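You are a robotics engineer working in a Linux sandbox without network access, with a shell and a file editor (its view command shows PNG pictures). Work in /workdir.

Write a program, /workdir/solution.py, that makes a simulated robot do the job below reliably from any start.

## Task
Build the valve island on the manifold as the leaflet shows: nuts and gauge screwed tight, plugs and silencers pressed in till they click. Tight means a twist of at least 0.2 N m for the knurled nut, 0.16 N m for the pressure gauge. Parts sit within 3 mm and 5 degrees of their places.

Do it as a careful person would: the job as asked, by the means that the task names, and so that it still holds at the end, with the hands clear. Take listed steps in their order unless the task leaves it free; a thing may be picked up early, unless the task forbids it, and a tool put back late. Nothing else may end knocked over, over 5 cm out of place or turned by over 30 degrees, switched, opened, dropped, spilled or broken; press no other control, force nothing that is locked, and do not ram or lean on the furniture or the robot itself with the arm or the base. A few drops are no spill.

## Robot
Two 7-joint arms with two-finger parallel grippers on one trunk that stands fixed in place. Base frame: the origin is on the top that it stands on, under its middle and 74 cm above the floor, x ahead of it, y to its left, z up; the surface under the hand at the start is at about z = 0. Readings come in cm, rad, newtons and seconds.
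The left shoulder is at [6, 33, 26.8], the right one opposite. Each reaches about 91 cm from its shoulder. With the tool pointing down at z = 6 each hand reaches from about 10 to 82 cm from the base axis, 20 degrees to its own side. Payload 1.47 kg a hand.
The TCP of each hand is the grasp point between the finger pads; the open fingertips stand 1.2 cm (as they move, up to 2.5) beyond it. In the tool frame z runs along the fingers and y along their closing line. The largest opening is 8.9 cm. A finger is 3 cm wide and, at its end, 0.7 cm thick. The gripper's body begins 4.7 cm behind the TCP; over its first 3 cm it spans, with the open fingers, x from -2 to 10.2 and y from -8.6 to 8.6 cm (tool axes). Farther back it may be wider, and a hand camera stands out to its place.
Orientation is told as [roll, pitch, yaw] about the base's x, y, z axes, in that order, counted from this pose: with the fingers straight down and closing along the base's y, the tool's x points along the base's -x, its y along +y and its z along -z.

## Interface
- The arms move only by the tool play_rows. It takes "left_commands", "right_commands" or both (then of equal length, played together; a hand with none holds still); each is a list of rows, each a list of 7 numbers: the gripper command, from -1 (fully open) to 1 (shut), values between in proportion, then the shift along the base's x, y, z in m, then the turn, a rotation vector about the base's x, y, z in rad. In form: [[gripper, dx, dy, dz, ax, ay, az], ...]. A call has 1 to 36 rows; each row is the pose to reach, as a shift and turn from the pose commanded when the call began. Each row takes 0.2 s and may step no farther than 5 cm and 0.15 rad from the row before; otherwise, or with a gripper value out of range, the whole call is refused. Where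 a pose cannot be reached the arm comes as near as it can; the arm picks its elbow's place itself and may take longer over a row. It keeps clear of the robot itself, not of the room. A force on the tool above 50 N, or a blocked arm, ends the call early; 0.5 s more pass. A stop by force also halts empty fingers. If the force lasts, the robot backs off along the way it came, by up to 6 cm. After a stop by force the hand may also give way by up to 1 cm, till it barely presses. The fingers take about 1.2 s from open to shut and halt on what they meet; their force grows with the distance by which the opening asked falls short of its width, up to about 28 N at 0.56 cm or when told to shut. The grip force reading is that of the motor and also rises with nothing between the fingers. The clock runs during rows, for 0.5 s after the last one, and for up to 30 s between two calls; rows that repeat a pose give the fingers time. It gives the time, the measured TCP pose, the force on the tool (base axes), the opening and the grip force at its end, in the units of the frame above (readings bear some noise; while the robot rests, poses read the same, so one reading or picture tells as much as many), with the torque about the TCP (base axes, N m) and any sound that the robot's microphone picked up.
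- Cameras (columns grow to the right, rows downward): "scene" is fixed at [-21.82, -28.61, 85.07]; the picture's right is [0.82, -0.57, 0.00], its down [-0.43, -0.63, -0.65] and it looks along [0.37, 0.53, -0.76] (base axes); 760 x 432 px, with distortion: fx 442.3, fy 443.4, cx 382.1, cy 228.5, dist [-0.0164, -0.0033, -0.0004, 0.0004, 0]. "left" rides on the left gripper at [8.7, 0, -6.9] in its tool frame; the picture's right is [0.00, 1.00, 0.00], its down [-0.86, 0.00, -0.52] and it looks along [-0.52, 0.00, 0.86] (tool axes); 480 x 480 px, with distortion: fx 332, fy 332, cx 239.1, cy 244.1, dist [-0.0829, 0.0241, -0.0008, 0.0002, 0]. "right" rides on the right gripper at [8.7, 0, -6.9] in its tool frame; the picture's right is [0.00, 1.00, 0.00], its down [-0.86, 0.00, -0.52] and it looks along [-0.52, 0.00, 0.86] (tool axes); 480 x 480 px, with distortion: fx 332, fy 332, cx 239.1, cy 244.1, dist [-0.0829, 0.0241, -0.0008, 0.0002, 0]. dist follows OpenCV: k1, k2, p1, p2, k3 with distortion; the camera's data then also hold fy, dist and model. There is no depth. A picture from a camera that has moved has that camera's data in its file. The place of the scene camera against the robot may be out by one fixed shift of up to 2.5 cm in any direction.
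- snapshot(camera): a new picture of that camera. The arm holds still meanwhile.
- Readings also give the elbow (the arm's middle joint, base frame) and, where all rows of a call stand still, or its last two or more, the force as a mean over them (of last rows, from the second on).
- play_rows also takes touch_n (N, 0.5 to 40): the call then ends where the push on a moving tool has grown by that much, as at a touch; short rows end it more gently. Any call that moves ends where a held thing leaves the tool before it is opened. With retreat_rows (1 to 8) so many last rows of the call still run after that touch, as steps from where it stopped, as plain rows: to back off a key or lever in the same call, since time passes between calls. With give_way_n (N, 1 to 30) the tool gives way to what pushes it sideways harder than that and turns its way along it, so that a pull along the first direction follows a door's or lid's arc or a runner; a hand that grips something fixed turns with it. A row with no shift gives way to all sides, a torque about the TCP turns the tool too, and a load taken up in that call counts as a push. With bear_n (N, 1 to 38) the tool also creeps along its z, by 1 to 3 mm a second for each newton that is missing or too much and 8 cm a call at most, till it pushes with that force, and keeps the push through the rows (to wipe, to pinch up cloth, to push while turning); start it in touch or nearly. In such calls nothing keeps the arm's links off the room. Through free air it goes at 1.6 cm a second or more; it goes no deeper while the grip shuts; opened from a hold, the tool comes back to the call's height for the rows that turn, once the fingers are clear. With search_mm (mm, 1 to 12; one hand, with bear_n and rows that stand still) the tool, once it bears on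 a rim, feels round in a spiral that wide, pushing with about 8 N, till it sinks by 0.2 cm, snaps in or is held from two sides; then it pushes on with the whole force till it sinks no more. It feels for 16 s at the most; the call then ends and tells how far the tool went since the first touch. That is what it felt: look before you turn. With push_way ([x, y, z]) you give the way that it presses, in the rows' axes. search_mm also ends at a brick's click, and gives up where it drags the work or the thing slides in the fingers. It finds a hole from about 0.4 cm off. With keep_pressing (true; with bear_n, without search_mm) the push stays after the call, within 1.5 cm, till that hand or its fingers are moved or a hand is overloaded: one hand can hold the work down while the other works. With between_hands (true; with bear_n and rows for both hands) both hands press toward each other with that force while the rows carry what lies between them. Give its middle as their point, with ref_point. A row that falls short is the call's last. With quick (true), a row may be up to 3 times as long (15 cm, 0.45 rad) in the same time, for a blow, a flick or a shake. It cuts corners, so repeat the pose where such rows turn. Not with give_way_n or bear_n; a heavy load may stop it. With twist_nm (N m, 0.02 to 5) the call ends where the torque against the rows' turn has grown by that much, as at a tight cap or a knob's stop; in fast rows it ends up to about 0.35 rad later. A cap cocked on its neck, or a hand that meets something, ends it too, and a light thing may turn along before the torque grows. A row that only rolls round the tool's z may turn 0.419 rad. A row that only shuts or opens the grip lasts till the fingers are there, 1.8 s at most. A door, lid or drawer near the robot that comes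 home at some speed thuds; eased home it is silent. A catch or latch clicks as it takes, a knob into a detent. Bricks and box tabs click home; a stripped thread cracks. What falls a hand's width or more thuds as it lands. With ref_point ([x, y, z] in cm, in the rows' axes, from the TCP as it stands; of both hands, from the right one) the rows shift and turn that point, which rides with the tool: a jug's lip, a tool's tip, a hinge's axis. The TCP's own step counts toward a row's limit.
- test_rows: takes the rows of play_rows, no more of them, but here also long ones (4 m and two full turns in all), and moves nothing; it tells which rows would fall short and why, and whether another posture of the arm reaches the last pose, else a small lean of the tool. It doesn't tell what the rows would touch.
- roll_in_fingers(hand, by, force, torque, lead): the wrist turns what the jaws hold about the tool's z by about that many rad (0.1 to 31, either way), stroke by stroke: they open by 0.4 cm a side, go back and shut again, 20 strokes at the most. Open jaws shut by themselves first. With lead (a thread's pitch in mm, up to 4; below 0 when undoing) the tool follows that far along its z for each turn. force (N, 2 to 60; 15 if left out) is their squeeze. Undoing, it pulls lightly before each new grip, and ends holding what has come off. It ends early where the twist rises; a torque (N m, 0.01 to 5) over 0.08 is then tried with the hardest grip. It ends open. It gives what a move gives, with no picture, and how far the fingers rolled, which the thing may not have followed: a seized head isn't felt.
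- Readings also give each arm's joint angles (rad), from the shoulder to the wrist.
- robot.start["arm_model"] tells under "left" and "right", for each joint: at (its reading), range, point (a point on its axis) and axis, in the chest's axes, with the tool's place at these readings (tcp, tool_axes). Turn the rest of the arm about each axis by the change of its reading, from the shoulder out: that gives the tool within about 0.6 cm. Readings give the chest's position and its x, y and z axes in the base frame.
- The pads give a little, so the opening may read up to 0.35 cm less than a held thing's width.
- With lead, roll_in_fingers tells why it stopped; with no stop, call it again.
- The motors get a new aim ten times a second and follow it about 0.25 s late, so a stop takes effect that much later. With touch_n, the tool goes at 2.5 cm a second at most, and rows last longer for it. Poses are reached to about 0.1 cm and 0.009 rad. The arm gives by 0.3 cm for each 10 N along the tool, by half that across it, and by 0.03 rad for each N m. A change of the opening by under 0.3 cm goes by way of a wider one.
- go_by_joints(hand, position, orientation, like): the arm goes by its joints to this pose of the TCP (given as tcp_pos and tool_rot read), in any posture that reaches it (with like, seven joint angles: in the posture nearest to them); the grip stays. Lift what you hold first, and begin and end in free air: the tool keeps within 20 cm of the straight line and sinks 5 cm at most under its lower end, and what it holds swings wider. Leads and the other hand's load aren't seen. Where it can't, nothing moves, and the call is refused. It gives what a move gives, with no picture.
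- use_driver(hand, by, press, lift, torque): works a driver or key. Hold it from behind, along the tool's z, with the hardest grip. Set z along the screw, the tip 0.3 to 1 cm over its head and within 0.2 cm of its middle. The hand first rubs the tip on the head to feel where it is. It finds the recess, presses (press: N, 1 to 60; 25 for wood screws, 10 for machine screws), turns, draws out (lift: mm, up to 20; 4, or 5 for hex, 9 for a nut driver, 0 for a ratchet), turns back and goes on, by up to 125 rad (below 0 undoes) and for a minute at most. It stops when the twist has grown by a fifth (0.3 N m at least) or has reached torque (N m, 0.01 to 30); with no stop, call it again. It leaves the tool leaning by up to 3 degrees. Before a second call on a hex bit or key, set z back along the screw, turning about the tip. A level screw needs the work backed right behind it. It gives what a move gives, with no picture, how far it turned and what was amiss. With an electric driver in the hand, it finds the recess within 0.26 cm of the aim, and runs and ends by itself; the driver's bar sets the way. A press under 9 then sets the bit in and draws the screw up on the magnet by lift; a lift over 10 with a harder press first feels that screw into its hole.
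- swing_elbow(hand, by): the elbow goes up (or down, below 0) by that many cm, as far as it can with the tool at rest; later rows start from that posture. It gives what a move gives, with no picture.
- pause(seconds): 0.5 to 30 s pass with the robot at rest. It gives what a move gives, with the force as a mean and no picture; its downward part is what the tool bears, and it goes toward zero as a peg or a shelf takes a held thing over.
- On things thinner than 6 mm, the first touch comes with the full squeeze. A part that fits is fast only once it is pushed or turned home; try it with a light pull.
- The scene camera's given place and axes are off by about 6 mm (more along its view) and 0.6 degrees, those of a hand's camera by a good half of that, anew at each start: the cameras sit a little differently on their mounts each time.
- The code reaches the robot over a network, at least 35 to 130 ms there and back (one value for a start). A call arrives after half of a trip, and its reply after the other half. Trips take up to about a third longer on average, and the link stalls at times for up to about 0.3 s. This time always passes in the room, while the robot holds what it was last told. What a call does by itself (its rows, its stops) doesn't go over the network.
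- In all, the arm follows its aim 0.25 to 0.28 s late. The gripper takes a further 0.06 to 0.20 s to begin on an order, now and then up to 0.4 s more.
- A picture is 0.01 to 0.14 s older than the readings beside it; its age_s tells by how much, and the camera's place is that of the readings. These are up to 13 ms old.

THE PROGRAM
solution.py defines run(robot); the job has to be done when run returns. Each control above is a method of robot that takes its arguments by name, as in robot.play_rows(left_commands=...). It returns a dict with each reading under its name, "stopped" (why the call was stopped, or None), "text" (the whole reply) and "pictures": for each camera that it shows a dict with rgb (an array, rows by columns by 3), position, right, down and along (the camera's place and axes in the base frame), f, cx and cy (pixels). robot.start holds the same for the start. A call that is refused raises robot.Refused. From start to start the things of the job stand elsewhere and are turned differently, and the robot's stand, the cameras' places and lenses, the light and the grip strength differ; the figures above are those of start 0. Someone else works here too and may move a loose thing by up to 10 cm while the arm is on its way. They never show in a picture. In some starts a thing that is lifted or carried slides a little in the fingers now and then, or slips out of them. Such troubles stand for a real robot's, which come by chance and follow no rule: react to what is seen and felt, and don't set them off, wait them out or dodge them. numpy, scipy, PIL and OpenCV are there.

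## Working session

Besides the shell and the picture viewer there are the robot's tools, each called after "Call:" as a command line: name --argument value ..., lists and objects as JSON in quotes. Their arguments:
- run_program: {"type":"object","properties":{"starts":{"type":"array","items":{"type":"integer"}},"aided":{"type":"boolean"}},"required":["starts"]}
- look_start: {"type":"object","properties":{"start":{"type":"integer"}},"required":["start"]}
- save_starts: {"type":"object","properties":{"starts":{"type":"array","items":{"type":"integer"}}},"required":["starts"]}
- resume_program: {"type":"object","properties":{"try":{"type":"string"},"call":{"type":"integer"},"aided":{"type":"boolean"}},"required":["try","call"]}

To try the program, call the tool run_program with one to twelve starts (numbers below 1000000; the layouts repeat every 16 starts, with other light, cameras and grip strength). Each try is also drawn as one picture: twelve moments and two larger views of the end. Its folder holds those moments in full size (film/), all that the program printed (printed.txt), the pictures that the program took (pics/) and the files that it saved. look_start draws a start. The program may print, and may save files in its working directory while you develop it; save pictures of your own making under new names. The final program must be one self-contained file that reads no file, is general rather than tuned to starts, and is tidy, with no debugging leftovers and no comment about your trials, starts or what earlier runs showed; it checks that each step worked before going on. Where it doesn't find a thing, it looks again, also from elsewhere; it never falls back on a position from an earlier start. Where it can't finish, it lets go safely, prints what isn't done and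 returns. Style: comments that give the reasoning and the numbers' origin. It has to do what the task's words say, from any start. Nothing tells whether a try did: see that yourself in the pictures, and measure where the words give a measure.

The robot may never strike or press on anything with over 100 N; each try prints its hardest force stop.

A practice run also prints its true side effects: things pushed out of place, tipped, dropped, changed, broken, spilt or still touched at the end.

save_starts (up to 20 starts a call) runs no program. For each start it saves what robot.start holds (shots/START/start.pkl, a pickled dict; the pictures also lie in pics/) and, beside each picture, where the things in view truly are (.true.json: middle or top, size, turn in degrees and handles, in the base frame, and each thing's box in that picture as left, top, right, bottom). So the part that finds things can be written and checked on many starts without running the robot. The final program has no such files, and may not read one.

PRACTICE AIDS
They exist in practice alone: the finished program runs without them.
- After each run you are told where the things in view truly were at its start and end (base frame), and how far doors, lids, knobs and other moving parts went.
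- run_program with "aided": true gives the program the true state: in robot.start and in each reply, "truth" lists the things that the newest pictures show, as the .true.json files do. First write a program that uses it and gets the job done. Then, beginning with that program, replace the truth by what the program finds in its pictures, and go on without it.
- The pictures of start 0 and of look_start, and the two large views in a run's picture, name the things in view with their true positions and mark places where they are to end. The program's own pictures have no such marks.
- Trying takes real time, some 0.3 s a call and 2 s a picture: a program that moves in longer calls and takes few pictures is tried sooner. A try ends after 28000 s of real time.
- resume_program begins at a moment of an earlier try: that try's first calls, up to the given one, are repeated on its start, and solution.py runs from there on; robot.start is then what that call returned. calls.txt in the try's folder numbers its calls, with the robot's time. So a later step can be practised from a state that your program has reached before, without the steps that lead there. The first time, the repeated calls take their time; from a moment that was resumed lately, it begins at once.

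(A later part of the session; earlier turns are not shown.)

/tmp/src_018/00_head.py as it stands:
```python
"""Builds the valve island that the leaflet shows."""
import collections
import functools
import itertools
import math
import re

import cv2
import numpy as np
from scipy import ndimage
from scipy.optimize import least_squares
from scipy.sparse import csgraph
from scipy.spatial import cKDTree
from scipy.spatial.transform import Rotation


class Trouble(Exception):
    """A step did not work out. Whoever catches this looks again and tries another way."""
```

```bash
cd /workdir; ls; ls dev dev/src; wc -l dev/src/*; cat dev/build.py
```

```text
dev
pics
runs
shots
solution.py
start0
dev:
ba0.py
ba1.py
build.py
c1.py
c2.py
cal10.pkl
e1.py
e10.py
e11.py
e12.py
e2.py
e20.py
e3.py
e4.py
e5.py
e6.py
e7.py
e8.py
e9.py
ev.py
explib.py
fake.py
kin0.py
l1.py
l2.py
l3.py
l4.py
l4b.py
l5.py
l6.py
l7.py
l8.py
layouts.pkl
lib.py
links.py
mk.sh
mont.py
pm.py
src
stats.py
u10.py
u2.py
u3.py
vis0.py

dev/src:
00_head.py
05_debug.py
10_geometry.py
20_arm.py
30_picture.py
32_colours.py
33_shapes.py
35_kinds.py
36_manifold.py
38_edges.py
39_match.py
40_room.py
50_motion.py
60_survey.py
70_grasps.py
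80_handling.py
85_job.py
90_run.py
    21 dev/src/00_head.py
    29 dev/src/05_debug.py
   155 dev/src/10_geometry.py
   179 dev/src/20_arm.py
   115 dev/src/30_picture.py
    52 dev/src/32_colours.py
   151 dev/src/33_shapes.py
    63 dev/src/35_kinds.py
    99 dev/src/36_manifold.py
    62 dev/src/38_edges.py
   157 dev/src/39_match.py
   125 dev/src/40_room.py
   316 dev/src/50_motion.py
   122 dev/src/60_survey.py
   217 dev/src/70_grasps.py
   378 dev/src/80_handling.py
   276 dev/src/85_job.py
    19 dev/src/90_run.py
  2536 total
import sys,glob,re,os
# build.py [final] [extra script] [-x prefix ...]
args=sys.argv[1:]; final='final' in args
parts=sorted(glob.glob('/workdir/dev/src/*.py'))
upto=[a for a in args if a.isdigit()]
if upto: parts=[p for p in parts if int(os.path.basename(p)[:2])<=int(upto[0])]
if final: parts=[p for p in parts if 'debug' not in p]
src=''.join(open(p).read() for p in parts+[a for a in args if a.endswith('.py')])
if final: src=''.join(l for l in src.splitlines(True) if '#DBG' not in l)
out='/workdir/dev/lib.py' if 'lib' in args else '/workdir/solution.py'
open(out,'w').write(src.rstrip()+'\n'); compile(src,out,'exec'); print(out,src.count('\n'),'lines')
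```

```bash
cd /workdir/dev/src; cat 00_head.py 05_debug.py 10_geometry.py 20_arm.py
```

```text
"""Builds the valve island that the leaflet shows."""
import collections
import contextlib
import functools
import itertools
import math
import re

import cv2
import numpy as np
from scipy import ndimage
from scipy.optimize import least_squares
from scipy.sparse import csgraph
from scipy.spatial import cKDTree
from scipy.spatial.transform import Rotation


class Trouble(Exception):
    """A step did not work out. Whoever catches this looks again and tries another way."""


import pickle, time, os, traceback
np.set_printoptions(precision=2, suppress=True, linewidth=200)
_LOG = [None]; _N = [0]; _T = [0.0]; _VERBOSE = False
def log(*a):
    if _LOG[0] is None: _LOG[0] = open('log.txt', 'w')
    _LOG[0].write('%6.1f ' % _T[0] + ' '.join(('%.2f' % v) if isinstance(v, (float, np.floating)) else str(v) for v in a) + '\n'); _LOG[0].flush()
def log_reply(hand, what):
    L = hand.cell.reply; h = hand.name; _T[0] = L['time']
    extra = [l for l in L['text'].split('\n') if not l.startswith(('time', 'left_', 'right_', 'chest', 'left joints', 'right joints', 'head pan', 'stopped', 'truth'))]
    log('    ', h[0], what, L[h + '_tcp_pos'], 'err', hand.pose[:3, 3] - hand.aim[:3, 3], 'F', L[h + '_ft_force'], 'Tz', L[h + '_torque'][2], 'op', L[h + '_opening'], L[h + '_grip_force'], 'q3,7', L[h + '_joint angles'][2], L[h + '_joint angles'][6], (L['stopped'] or '')[:110], str(extra)[:300] if extra else '')
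def log_picture(cell, name, reply, why, picture):
    d = {k: v for k, v in cell.reply.items() if k not in ('text', 'pictures', 'arm_model')}
    p = dict(reply['pictures'][name]); p['rgb'] = cv2.imencode('.png', p['rgb'])[1]
    d.update(truth=reply.get('truth'), pic=p, cam=name, why=why, pose=picture.pose, hold=[(h.held and KINDS.index(h.held.kind), h.hold) for h in cell.hands])
    pickle.dump(d, open('p%03d_%s.pkl' % (_N[0], why.replace(' ', '_')), 'wb')); log('   picture', _N[0], name, why); picture.number = _N[0]; picture.truth = reply.get('truth'); _N[0] += 1
def log_pose(T):
    return '%s yaw %.1f tilt %.1f' % (T[:3, 3], math.degrees(yaw_of(T)), math.degrees(tilt_of(T)))


def log_truth(part, picture, pose=None):
    pose = part.pose if pose is None else pose
    mid = apply(pose, part.kind.shape.middle)
    near = [t for t in getattr(picture, 'truth', None) or [] if all(w in t['name'] for w in part.kind.name.split())]
    if not near: return ''
    t = min(near, key=lambda t: np.linalg.norm(mid - t['centre']))
    return 'TRUTH off %s dyaw %.1f tilt %.1f/%s' % (mid - t['centre'], math.degrees(wrap(yaw_of(pose) - math.radians(t['yaw'] + 90))), math.degrees(tilt_of(pose)), t['tilt'])
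def log_plan(plan):
    if plan.hand is None: return 'no plan'
    return '%s cost %.1f w%.1f ' % (plan.hand.name, plan.cost, plan.faces.width) + ' | '.join('%.1f at %s lean %.0f open %.1f q %s' % (a.cost, a.way[0][:3, 3], math.degrees(lean_of(a.way[0])), a.opening, a.joints) for a in plan.accesses)
# --------------------------------------------------------------------------------------
# Poses are 4 x 4 matrices, lengths are in cm and angles in rad.
# --------------------------------------------------------------------------------------
X, Y, Z = np.eye(3)
FINGERS_DOWN = np.diag([-1.0, 1.0, -1.0, 1.0])  # the tool at roll = pitch = yaw = 0


def turn(axis, angle):
    """Pose (or a stack of them) that turns about a unit axis through the origin."""
    angle = np.asarray(angle, float)[..., None, None]
    x, y, z = axis
    k = np.array([[0, -z, y, 0], [z, 0, -x, 0], [-y, x, 0, 0], [0, 0, 0, 0]], float)
    return np.eye(4) + np.sin(angle) * k + (1 - np.cos(angle)) * (k @ k)


def shift(vector):
    """Pose (or a stack of them) that shifts by a vector."""
    vector = np.asarray(vector, float)
    pose = np.tile(np.eye(4), vector.shape[:-1] + (1, 1))
    pose[..., :3, 3] = vector
    return pose


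def turn_by(rotation_vector):
    angle = np.linalg.norm(rotation_vector)
    return turn(np.asarray(rotation_vector) / angle, angle) if angle > 1e-12 else np.eye(4)


def turn_about(point, rotation_vector):
    return shift(point) @ turn_by(rotation_vector) @ shift(-np.asarray(point, float))


def flat(x, y, z=0.0, yaw=0.0):
    """Pose of something that stands upright."""
    return shift((x, y, z)) @ turn(Z, yaw)


def frame(x_axis, y_axis, z_axis, origin=(0, 0, 0)):
    pose = shift(origin)
    pose[:3, :3] = np.column_stack([x_axis, y_axis, z_axis])
    return pose


def pointing(z_axis, origin=(0, 0, 0)):
    """Some pose whose z axis lies along the given direction."""
    z_axis = unit(z_axis)
    x_axis = unit(np.cross(Y if abs(z_axis[1]) < 0.9 else X, z_axis))
    return frame(x_axis, np.cross(z_axis, x_axis), z_axis, origin)


def inverse(pose):
    return np.linalg.inv(pose)


def apply(pose, points):
    """Points (n x 3, or one) taken through a pose or through each of a stack of poses."""
    points = np.asarray(points, float)
    if points.ndim == 1:
        return pose[..., :3, :3] @ points + pose[..., :3, 3]
    return points @ np.swapaxes(pose[..., :3, :3], -1, -2) + pose[..., None, :3, 3]


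def unit(vector):
    vector = np.asarray(vector, float)
    return vector / np.maximum(np.linalg.norm(vector, axis=-1, keepdims=True), 1e-12)


def wrap(angle):
    return (angle + math.pi) % (2 * math.pi) - math.pi


def yaw_of(pose):
    return math.atan2(pose[1, 0], pose[0, 0])


def tilt_of(pose):
    """Angle between a pose's z axis and the vertical."""
    return np.arccos(np.clip(pose[..., 2, 2], -1, 1))


def lean_of(tool):
    """Angle between the fingers and straight down."""
    return math.pi - tilt_of(tool)


def difference(goal, pose):
    """Shift and rotation vector (base axes) that take a pose to the goal."""
    spin = Rotation.from_matrix(goal[..., :3, :3] @ np.swapaxes(pose[..., :3, :3], -1, -2))
    return goal[..., :3, 3] - pose[..., :3, 3], spin.as_rotvec()


def moved(pose, by=(0, 0, 0), spin=(0, 0, 0)):
    """The pose shifted, and turned about its own origin, both in base axes."""
    return shift(by) @ turn_about(pose[:3, 3], spin) @ pose


def tool_pose(position, roll=0.0, pitch=0.0, yaw=0.0):
    """Pose of the tool from its position and orientation as the robot tells them."""
    return shift(position) @ turn(Z, yaw) @ turn(Y, pitch) @ turn(X, roll) @ FINGERS_DOWN


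class Solid:
    """Something to keep clear of: a box or an upright cylinder, and the gap that it is owed."""

    def __init__(self, pose, half, gap, cylinder=False):
        self.pose, self.half, self.gap, self.cylinder = pose, np.array(half, float), gap, cylinder
        self.to_own = inverse(pose)
        extent = np.abs(pose[:3, :3]) @ self.half + gap
        self.low, self.high = pose[:3, 3] - extent, pose[:3, 3] + extent

    @classmethod
    def between(cls, low, high, gap, pose=np.eye(4), cylinder=False):
        low, high = np.array(low, float), np.array(high, float)
        return cls(pose @ shift((low + high) / 2), (high - low) / 2, gap, cylinder)

    @classmethod
    def capsule(cls, a, b, radius):
        a, b = np.array(a, float), np.array(b, float)
        return cls(pointing(b - a, (a + b) / 2), (0, 0, np.linalg.norm(b - a) / 2), radius)

    def distance(self, points):
        """How far the points are outside the solid and its gap; below 0 within."""
        own = np.abs(apply(self.to_own, points))
        x, y, z = (own[..., i] - self.half[i] for i in range(3))
        if self.cylinder:
            x, y = np.hypot(own[..., 0], own[..., 1]) - self.half[0], -np.inf
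        outside = np.sqrt(np.maximum(x, 0) ** 2 + np.maximum(y, 0) ** 2 + np.maximum(z, 0) ** 2)
        return outside + np.minimum(np.maximum(np.maximum(x, y), z), 0) - self.gap


AMPLE = 3.0  # more clearance than this makes no difference to a choice


def clearance(centres, radii, solids):
    """Least distance from each of n sets of balls (n x m x 3) to the solids, AMPLE at most."""
    least = np.full(len(centres), AMPLE)
    reach = radii[:, None] + AMPLE
    low, high = centres.min(0) - reach, centres.max(0) + reach
    for solid in solids:
        near = ((high > solid.low) & (low < solid.high)).all(1)
        if near.any():
            least = np.minimum(least, (solid.distance(centres[:, near]) - radii[near]).min(1))
    return least


def balls_along(a, b, radius):
    """Rows [x, y, z, radius] of balls that fill a capsule to within a seventh of its radius."""
    count = math.ceil(np.linalg.norm(np.subtract(b, a)) / radius) + 1
    return np.column_stack([np.linspace(a, b, count), np.full(count, radius)])


def moved_balls(pose, balls):
    return np.column_stack([apply(pose, balls[:, :3]), balls[:, 3]])


# --------------------------------------------------------------------------------------
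# The robot's shape and kinematics. Sizes not given with the task are measured off pictures.
# --------------------------------------------------------------------------------------
FULL_OPENING = 8.9

# Capsules round the right arm's links with all joints at 0, from the arm's foot:
# (joints before the link, one end, other end, radius). The left arm is its mirror image.
LINKS = (
    (0, (0, 0, 0), (0, 0, 15), 5.2), (1, (0, 0, 15), (0, 0, 26.7), 5.0),
    (2, (0, 0, 26.7), (0, 7.5, 26.7), 5.0), (2, (0, 7.5, 26.7), (0, 7.5, 38), 5.0),
    (2, (0, 7.5, 38), (0, 0, 38), 5.0), (2, (0, 0, 38), (0, 0, 45), 4.8),
    (3, (0, 0, 45), (0, 0, 50), 4.6), (3, (0, 0, 50), (5.25, 0, 56), 4.6),
    (4, (5.25, 0, 56), (5.25, -7.5, 56), 4.6), (4, (5.25, -7.5, 56), (-2.5, -7.5, 63), 4.6),
    (4, (-2.5, -7.5, 63), (-2.5, 0, 63), 4.6), (4, (-2.5, 0, 63), (-2.5, 0, 74), 4.6),
    (5, (-2.5, 0, 74), (-2.5, -6, 82), 3.8), (5, (-2.5, -6, 82), (-2.5, -6, 90.3), 3.8),
    (6, (-2.5, -6, 90.3), (-2.5, 2, 90.3), 4.5), (6, (-2.5, 1, 90.3), (-10.1, 0, 90), 4.5),
    (6, (-10.1, 0, 88.5), (-10.1, 0, 97), 4.5), (7, (-10.1, 0, 97), (-10.1, 0, 102), 4.2),
)
ROBOT_GAP = 1.2  # the robot itself stops about 1 cm short of its own body

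# Foot, neck, bracket and pole of the mast between the arms, and the arms' foot plates and cables.
FIXED_BODY = [
    Solid.between((-5, -5, 0), (5, 5, 4), 0.9, cylinder=True),
    Solid.between((-3.6, -3.6, 4), (3.6, 3.6, 8.5), 0.9, cylinder=True),
    Solid.between((-11, -2.8, 8.4), (7.4, 2.8, 10.7), 0.5),
    Solid.capsule((-0.3, 0, 10.6), (-21, 0, 80), 1.7 + ROBOT_GAP),
] + [solid for y in (-33, 33) for solid in (
    Solid.between((-0.4, y - 6.4, 0), (12.4, y + 6.4, 1.0), 0.6, cylinder=True),
    Solid.between((-5, y - 3, 0), (2, y + 3, 5), ROBOT_GAP))]
# The arms' columns stay where they are, whatever the joints do.
COLUMNS = [Solid.capsule((6, y, 0), (6, y, 26.7), 5.2 + ROBOT_GAP) for y in (-33, 33)]

MAST_BALLS = np.vstack([
    balls_along((0, 0, 1), (0, 0, 3), 5.0), balls_along((0, 0, 4), (0, 0, 8), 3.8),
    balls_along((-10, 0, 9.5), (5, 0, 9.5), 3.3), balls_along((-0.3, 0, 10.6), (-21, 0, 80), 2.4)])
FOOT_BALLS = np.array([(6 + 4.6 * math.cos(a), y + 4.6 * math.sin(a), 0.5, 2.0)
                       for a in np.arange(16) * math.pi / 8 for y in (-33, 33)]
                      + [(x, y, 3, 3.0) for x in (-3, 0) for y in (-33, 33)])


def fingertip(opening):
    """How far the fingertips stand beyond the TCP: they swing on 5.5 cm links."""
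    return math.sqrt(5.5 ** 2 - (opening / 2 - 0.82) ** 2) - 2.98


@functools.lru_cache(maxsize=None)
def hand_balls(opening):
    """Balls that fill the gripper and its camera, in the tool's frame."""
    tip, pad = fingertip(opening), opening / 2
    hinge = (0, min(pad + 4.4, 7.9), tip - 7.1)
    finger = np.vstack([
        balls_along((-1.15, pad + 0.35, tip - 0.35), (1.15, pad + 0.35, tip - 0.35), 0.38),
        *(balls_along((x, pad + 0.35, tip - 0.8), (x, pad + 0.35, tip - 3.6), 0.42)
          for x in (-1.15, 1.15)),
        balls_along((0, pad + 0.7, tip - 1.5), (0, pad + 0.9, tip - 4.2), 0.85),
        balls_along((0, pad + 1.6, tip - 4.9), hinge, 0.85),
        balls_along(hinge, (0, 4, -8.5), 1.0),
        [(0, 2.6, -7.4, 2.7), (0, 1.5, -10.5, 3.8), (0, 1.5, -14, 3.8), (-4, 1, -9.9, 2.0)]])
    middle = [(0, 0, -7.4, 2.7), (8.9, 0, -8.2, 2.2), (6, 0, -10.3, 1.5), (0, 5, -16.5, 1.6)]
    return np.vstack([finger, finger * (1, -1, 1, 1), middle])


# A few large balls round the same gripper do for keeping it off the robot's own arms.
HAND_HULL = np.array([(0, 0, -1, 3.5), (0, 4.5, -5.5, 3.2), (0, -4.5, -5.5, 3.2), (0, 0, -10, 5.4),
                      (8.9, 0, -8.2, 3.2)])

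# Ways of holding the arm, in order of preference: (third joint, wrist turned over). With the
# third joint at 0 the arm lies in one upright plane, which takes the least room.
POSTURES = ((0.0, False), (0.6, False), (-0.6, False), (0.5, True), (-0.5, True),
            (1.2, False), (-1.2, False))


class Kinematics:
    """One arm's joints and links, for whole stacks of poses at a time."""

    def __init__(self, start, name):
        model = start["arm_model"][name]
        chest = frame(*start["chest axes"], start["chest position"])
        self.limits = np.array(model["range"]) + (0.06, -0.06)
        self.points = apply(chest, model["point"])
        self.axes = unit(np.array(model["axis"]) @ chest[:3, :3].T)
        tool = chest @ frame(*model["tool_axes"], model["tcp"])
        tool[:3, :3] = Rotation.from_matrix(tool[:3, :3]).as_matrix()

        # The model is given at the present readings: turn it back to all joints at 0.
        back = self.links(-np.array([model["at"]]))[:, 0]
        self.axes = np.array([pose[:3, :3] @ axis for pose, axis in zip(back, self.axes)])
        self.points = np.array([apply(pose, point) for pose, point in zip(back, self.points)])
        self.tool = back[7] @ tool
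        self.foot = self.points[0] * (1, 1, 0)
        self.side = np.sign(self.foot[1])
        mirror = (1, -self.side, 1)
        self.capsules = [(link, self.foot + np.multiply(a, mirror),
                          self.foot + np.multiply(b, mirror), radius)
                         for link, a, b, radius in LINKS]
        balls = [(link, ball) for link, a, b, radius in self.capsules
                 for ball in balls_along(a, b, radius)]
        balls += [(8, (*apply(self.tool, ball[:3]), ball[3])) for ball in HAND_HULL]
        self.ball_link = np.array([link for link, _ in balls])
        self.ball = np.array([ball for _, ball in balls])

    def links(self, joints):
        """For n sets of joint angles, how each of the 8 links has moved (8 x n x 4 x 4)."""
        poses = [np.tile(np.eye(4), (len(joints), 1, 1))]
        for point, axis, angle in zip(self.points, self.axes, joints.T):
            own = turn(axis, angle)
            own[:, :3, 3] = point - own[:, :3, :3] @ point
            poses.append(poses[-1] @ own)
        return np.array(poses)

    def forward(self, joints):
        return self.links(np.atleast_2d(joints))[7] @ self.tool

    def solve(self, goals, posture=POSTURES[0], seed=None):
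        """Joint angles for a stack of tool poses, by damped Newton steps; and which are valid."""
        third, turned_over = posture
        if seed is None:
            wrist = apply(goals, (0, 0, -24)) - self.foot
            joints = np.tile([0, -0.2, third, 2.2, 0, 1.1, 0], (len(goals), 1))
            joints[:, 0] = np.arctan2(wrist[:, 1], wrist[:, 0]) * self.axes[0, 2] - third
            if turned_over:
                joints[:, 4:6] = (math.copysign(2.7, -third), -1.0)
            own = inverse(self.forward(joints)) @ goals
            joints[:, 6] = np.arctan2(own[:, 1, 0] - own[:, 0, 1], own[:, 0, 0] + own[:, 1, 1])
            joints[:, 6] *= np.sign(self.axes[6] @ self.tool[:3, 2])
        else:
            joints = np.array(np.broadcast_to(seed, (len(goals), 7)))
        free = [0, 1, 3, 4, 5, 6]
        lever = 20.0  # cm per rad, to weigh turns against shifts
        open_ = np.arange(len(goals))
        for _ in range(25):
            links = self.links(joints[open_])
            tools = links[7] @ self.tool
            by, spin = difference(goals[open_], tools)
            error = np.hstack([by, lever * spin])
            axes = np.stack([links[i][:, :3, :3] @ self.axes[i] for i in free], 1)
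            points = np.stack([apply(links[i], self.points[i]) for i in free], 1)
            rates = np.concatenate([np.cross(axes, tools[:, None, :3, 3] - points), lever * axes], 2)
            step = np.linalg.solve(rates @ rates.transpose(0, 2, 1) + 0.3 * np.eye(6),
                                   rates @ error[..., None])[..., 0]
            step *= np.minimum(1, 0.5 / np.maximum(np.abs(step).max(1, keepdims=True), 1e-9))
            joints[np.ix_(open_, free)] += step
            open_ = open_[np.abs(error).max(1) > 0.005]
            if not len(open_):
                break
        middle = self.limits.mean(1)
        joints = middle + wrap(joints - middle)
        valid = ((joints > self.limits[:, 0]) & (joints < self.limits[:, 1])).all(1)
        valid &= joints[:, 3] > 0.75  # the elbow is straight at 0.4 and goes soft and slow near it
        valid[open_] = False
        return joints, valid

    def centres(self, joints):
        """Where the balls that fill the links are, for n sets of joint angles (n x m x 3)."""
        links = self.links(joints)
        return np.concatenate([apply(links[min(link, 7)], self.ball[self.ball_link == link, :3])
                               for link in range(9)], 1)

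    def clearance(self, joints, solids):
        """Least distance of the links from the solids, and of the wrist and hand from the arm."""
        centres = self.centres(joints)
        radii, link = self.ball[:, 3], self.ball_link
        moving = (link >= 2) & (link <= 7)
        least = clearance(centres[:, moving], radii[moving], solids)
        for inner, outer in ((link <= 2, link >= 6), ((link == 3) | (link == 4), link == 8)):
            apart = np.linalg.norm(centres[:, inner, None] - centres[:, None, outer], axis=-1)
            apart -= radii[inner, None] + radii[outer] + 0.3
            least = np.minimum(least, apart.min((1, 2)))
        return least

    def solids(self, joints):
        """The arm at these joint angles, as the other arm has to see it."""
        links = self.links(np.array([joints]))[:, 0]
        solids = [Solid.capsule(apply(links[link], a), apply(links[link], b), radius + ROBOT_GAP)
                  for link, a, b, radius in self.capsules]
        return solids + [Solid(links[7] @ self.tool @ shift(ball[:3]), (0, 0, 0), ball[3] + 2.5)
                         for ball in HAND_HULL]
```

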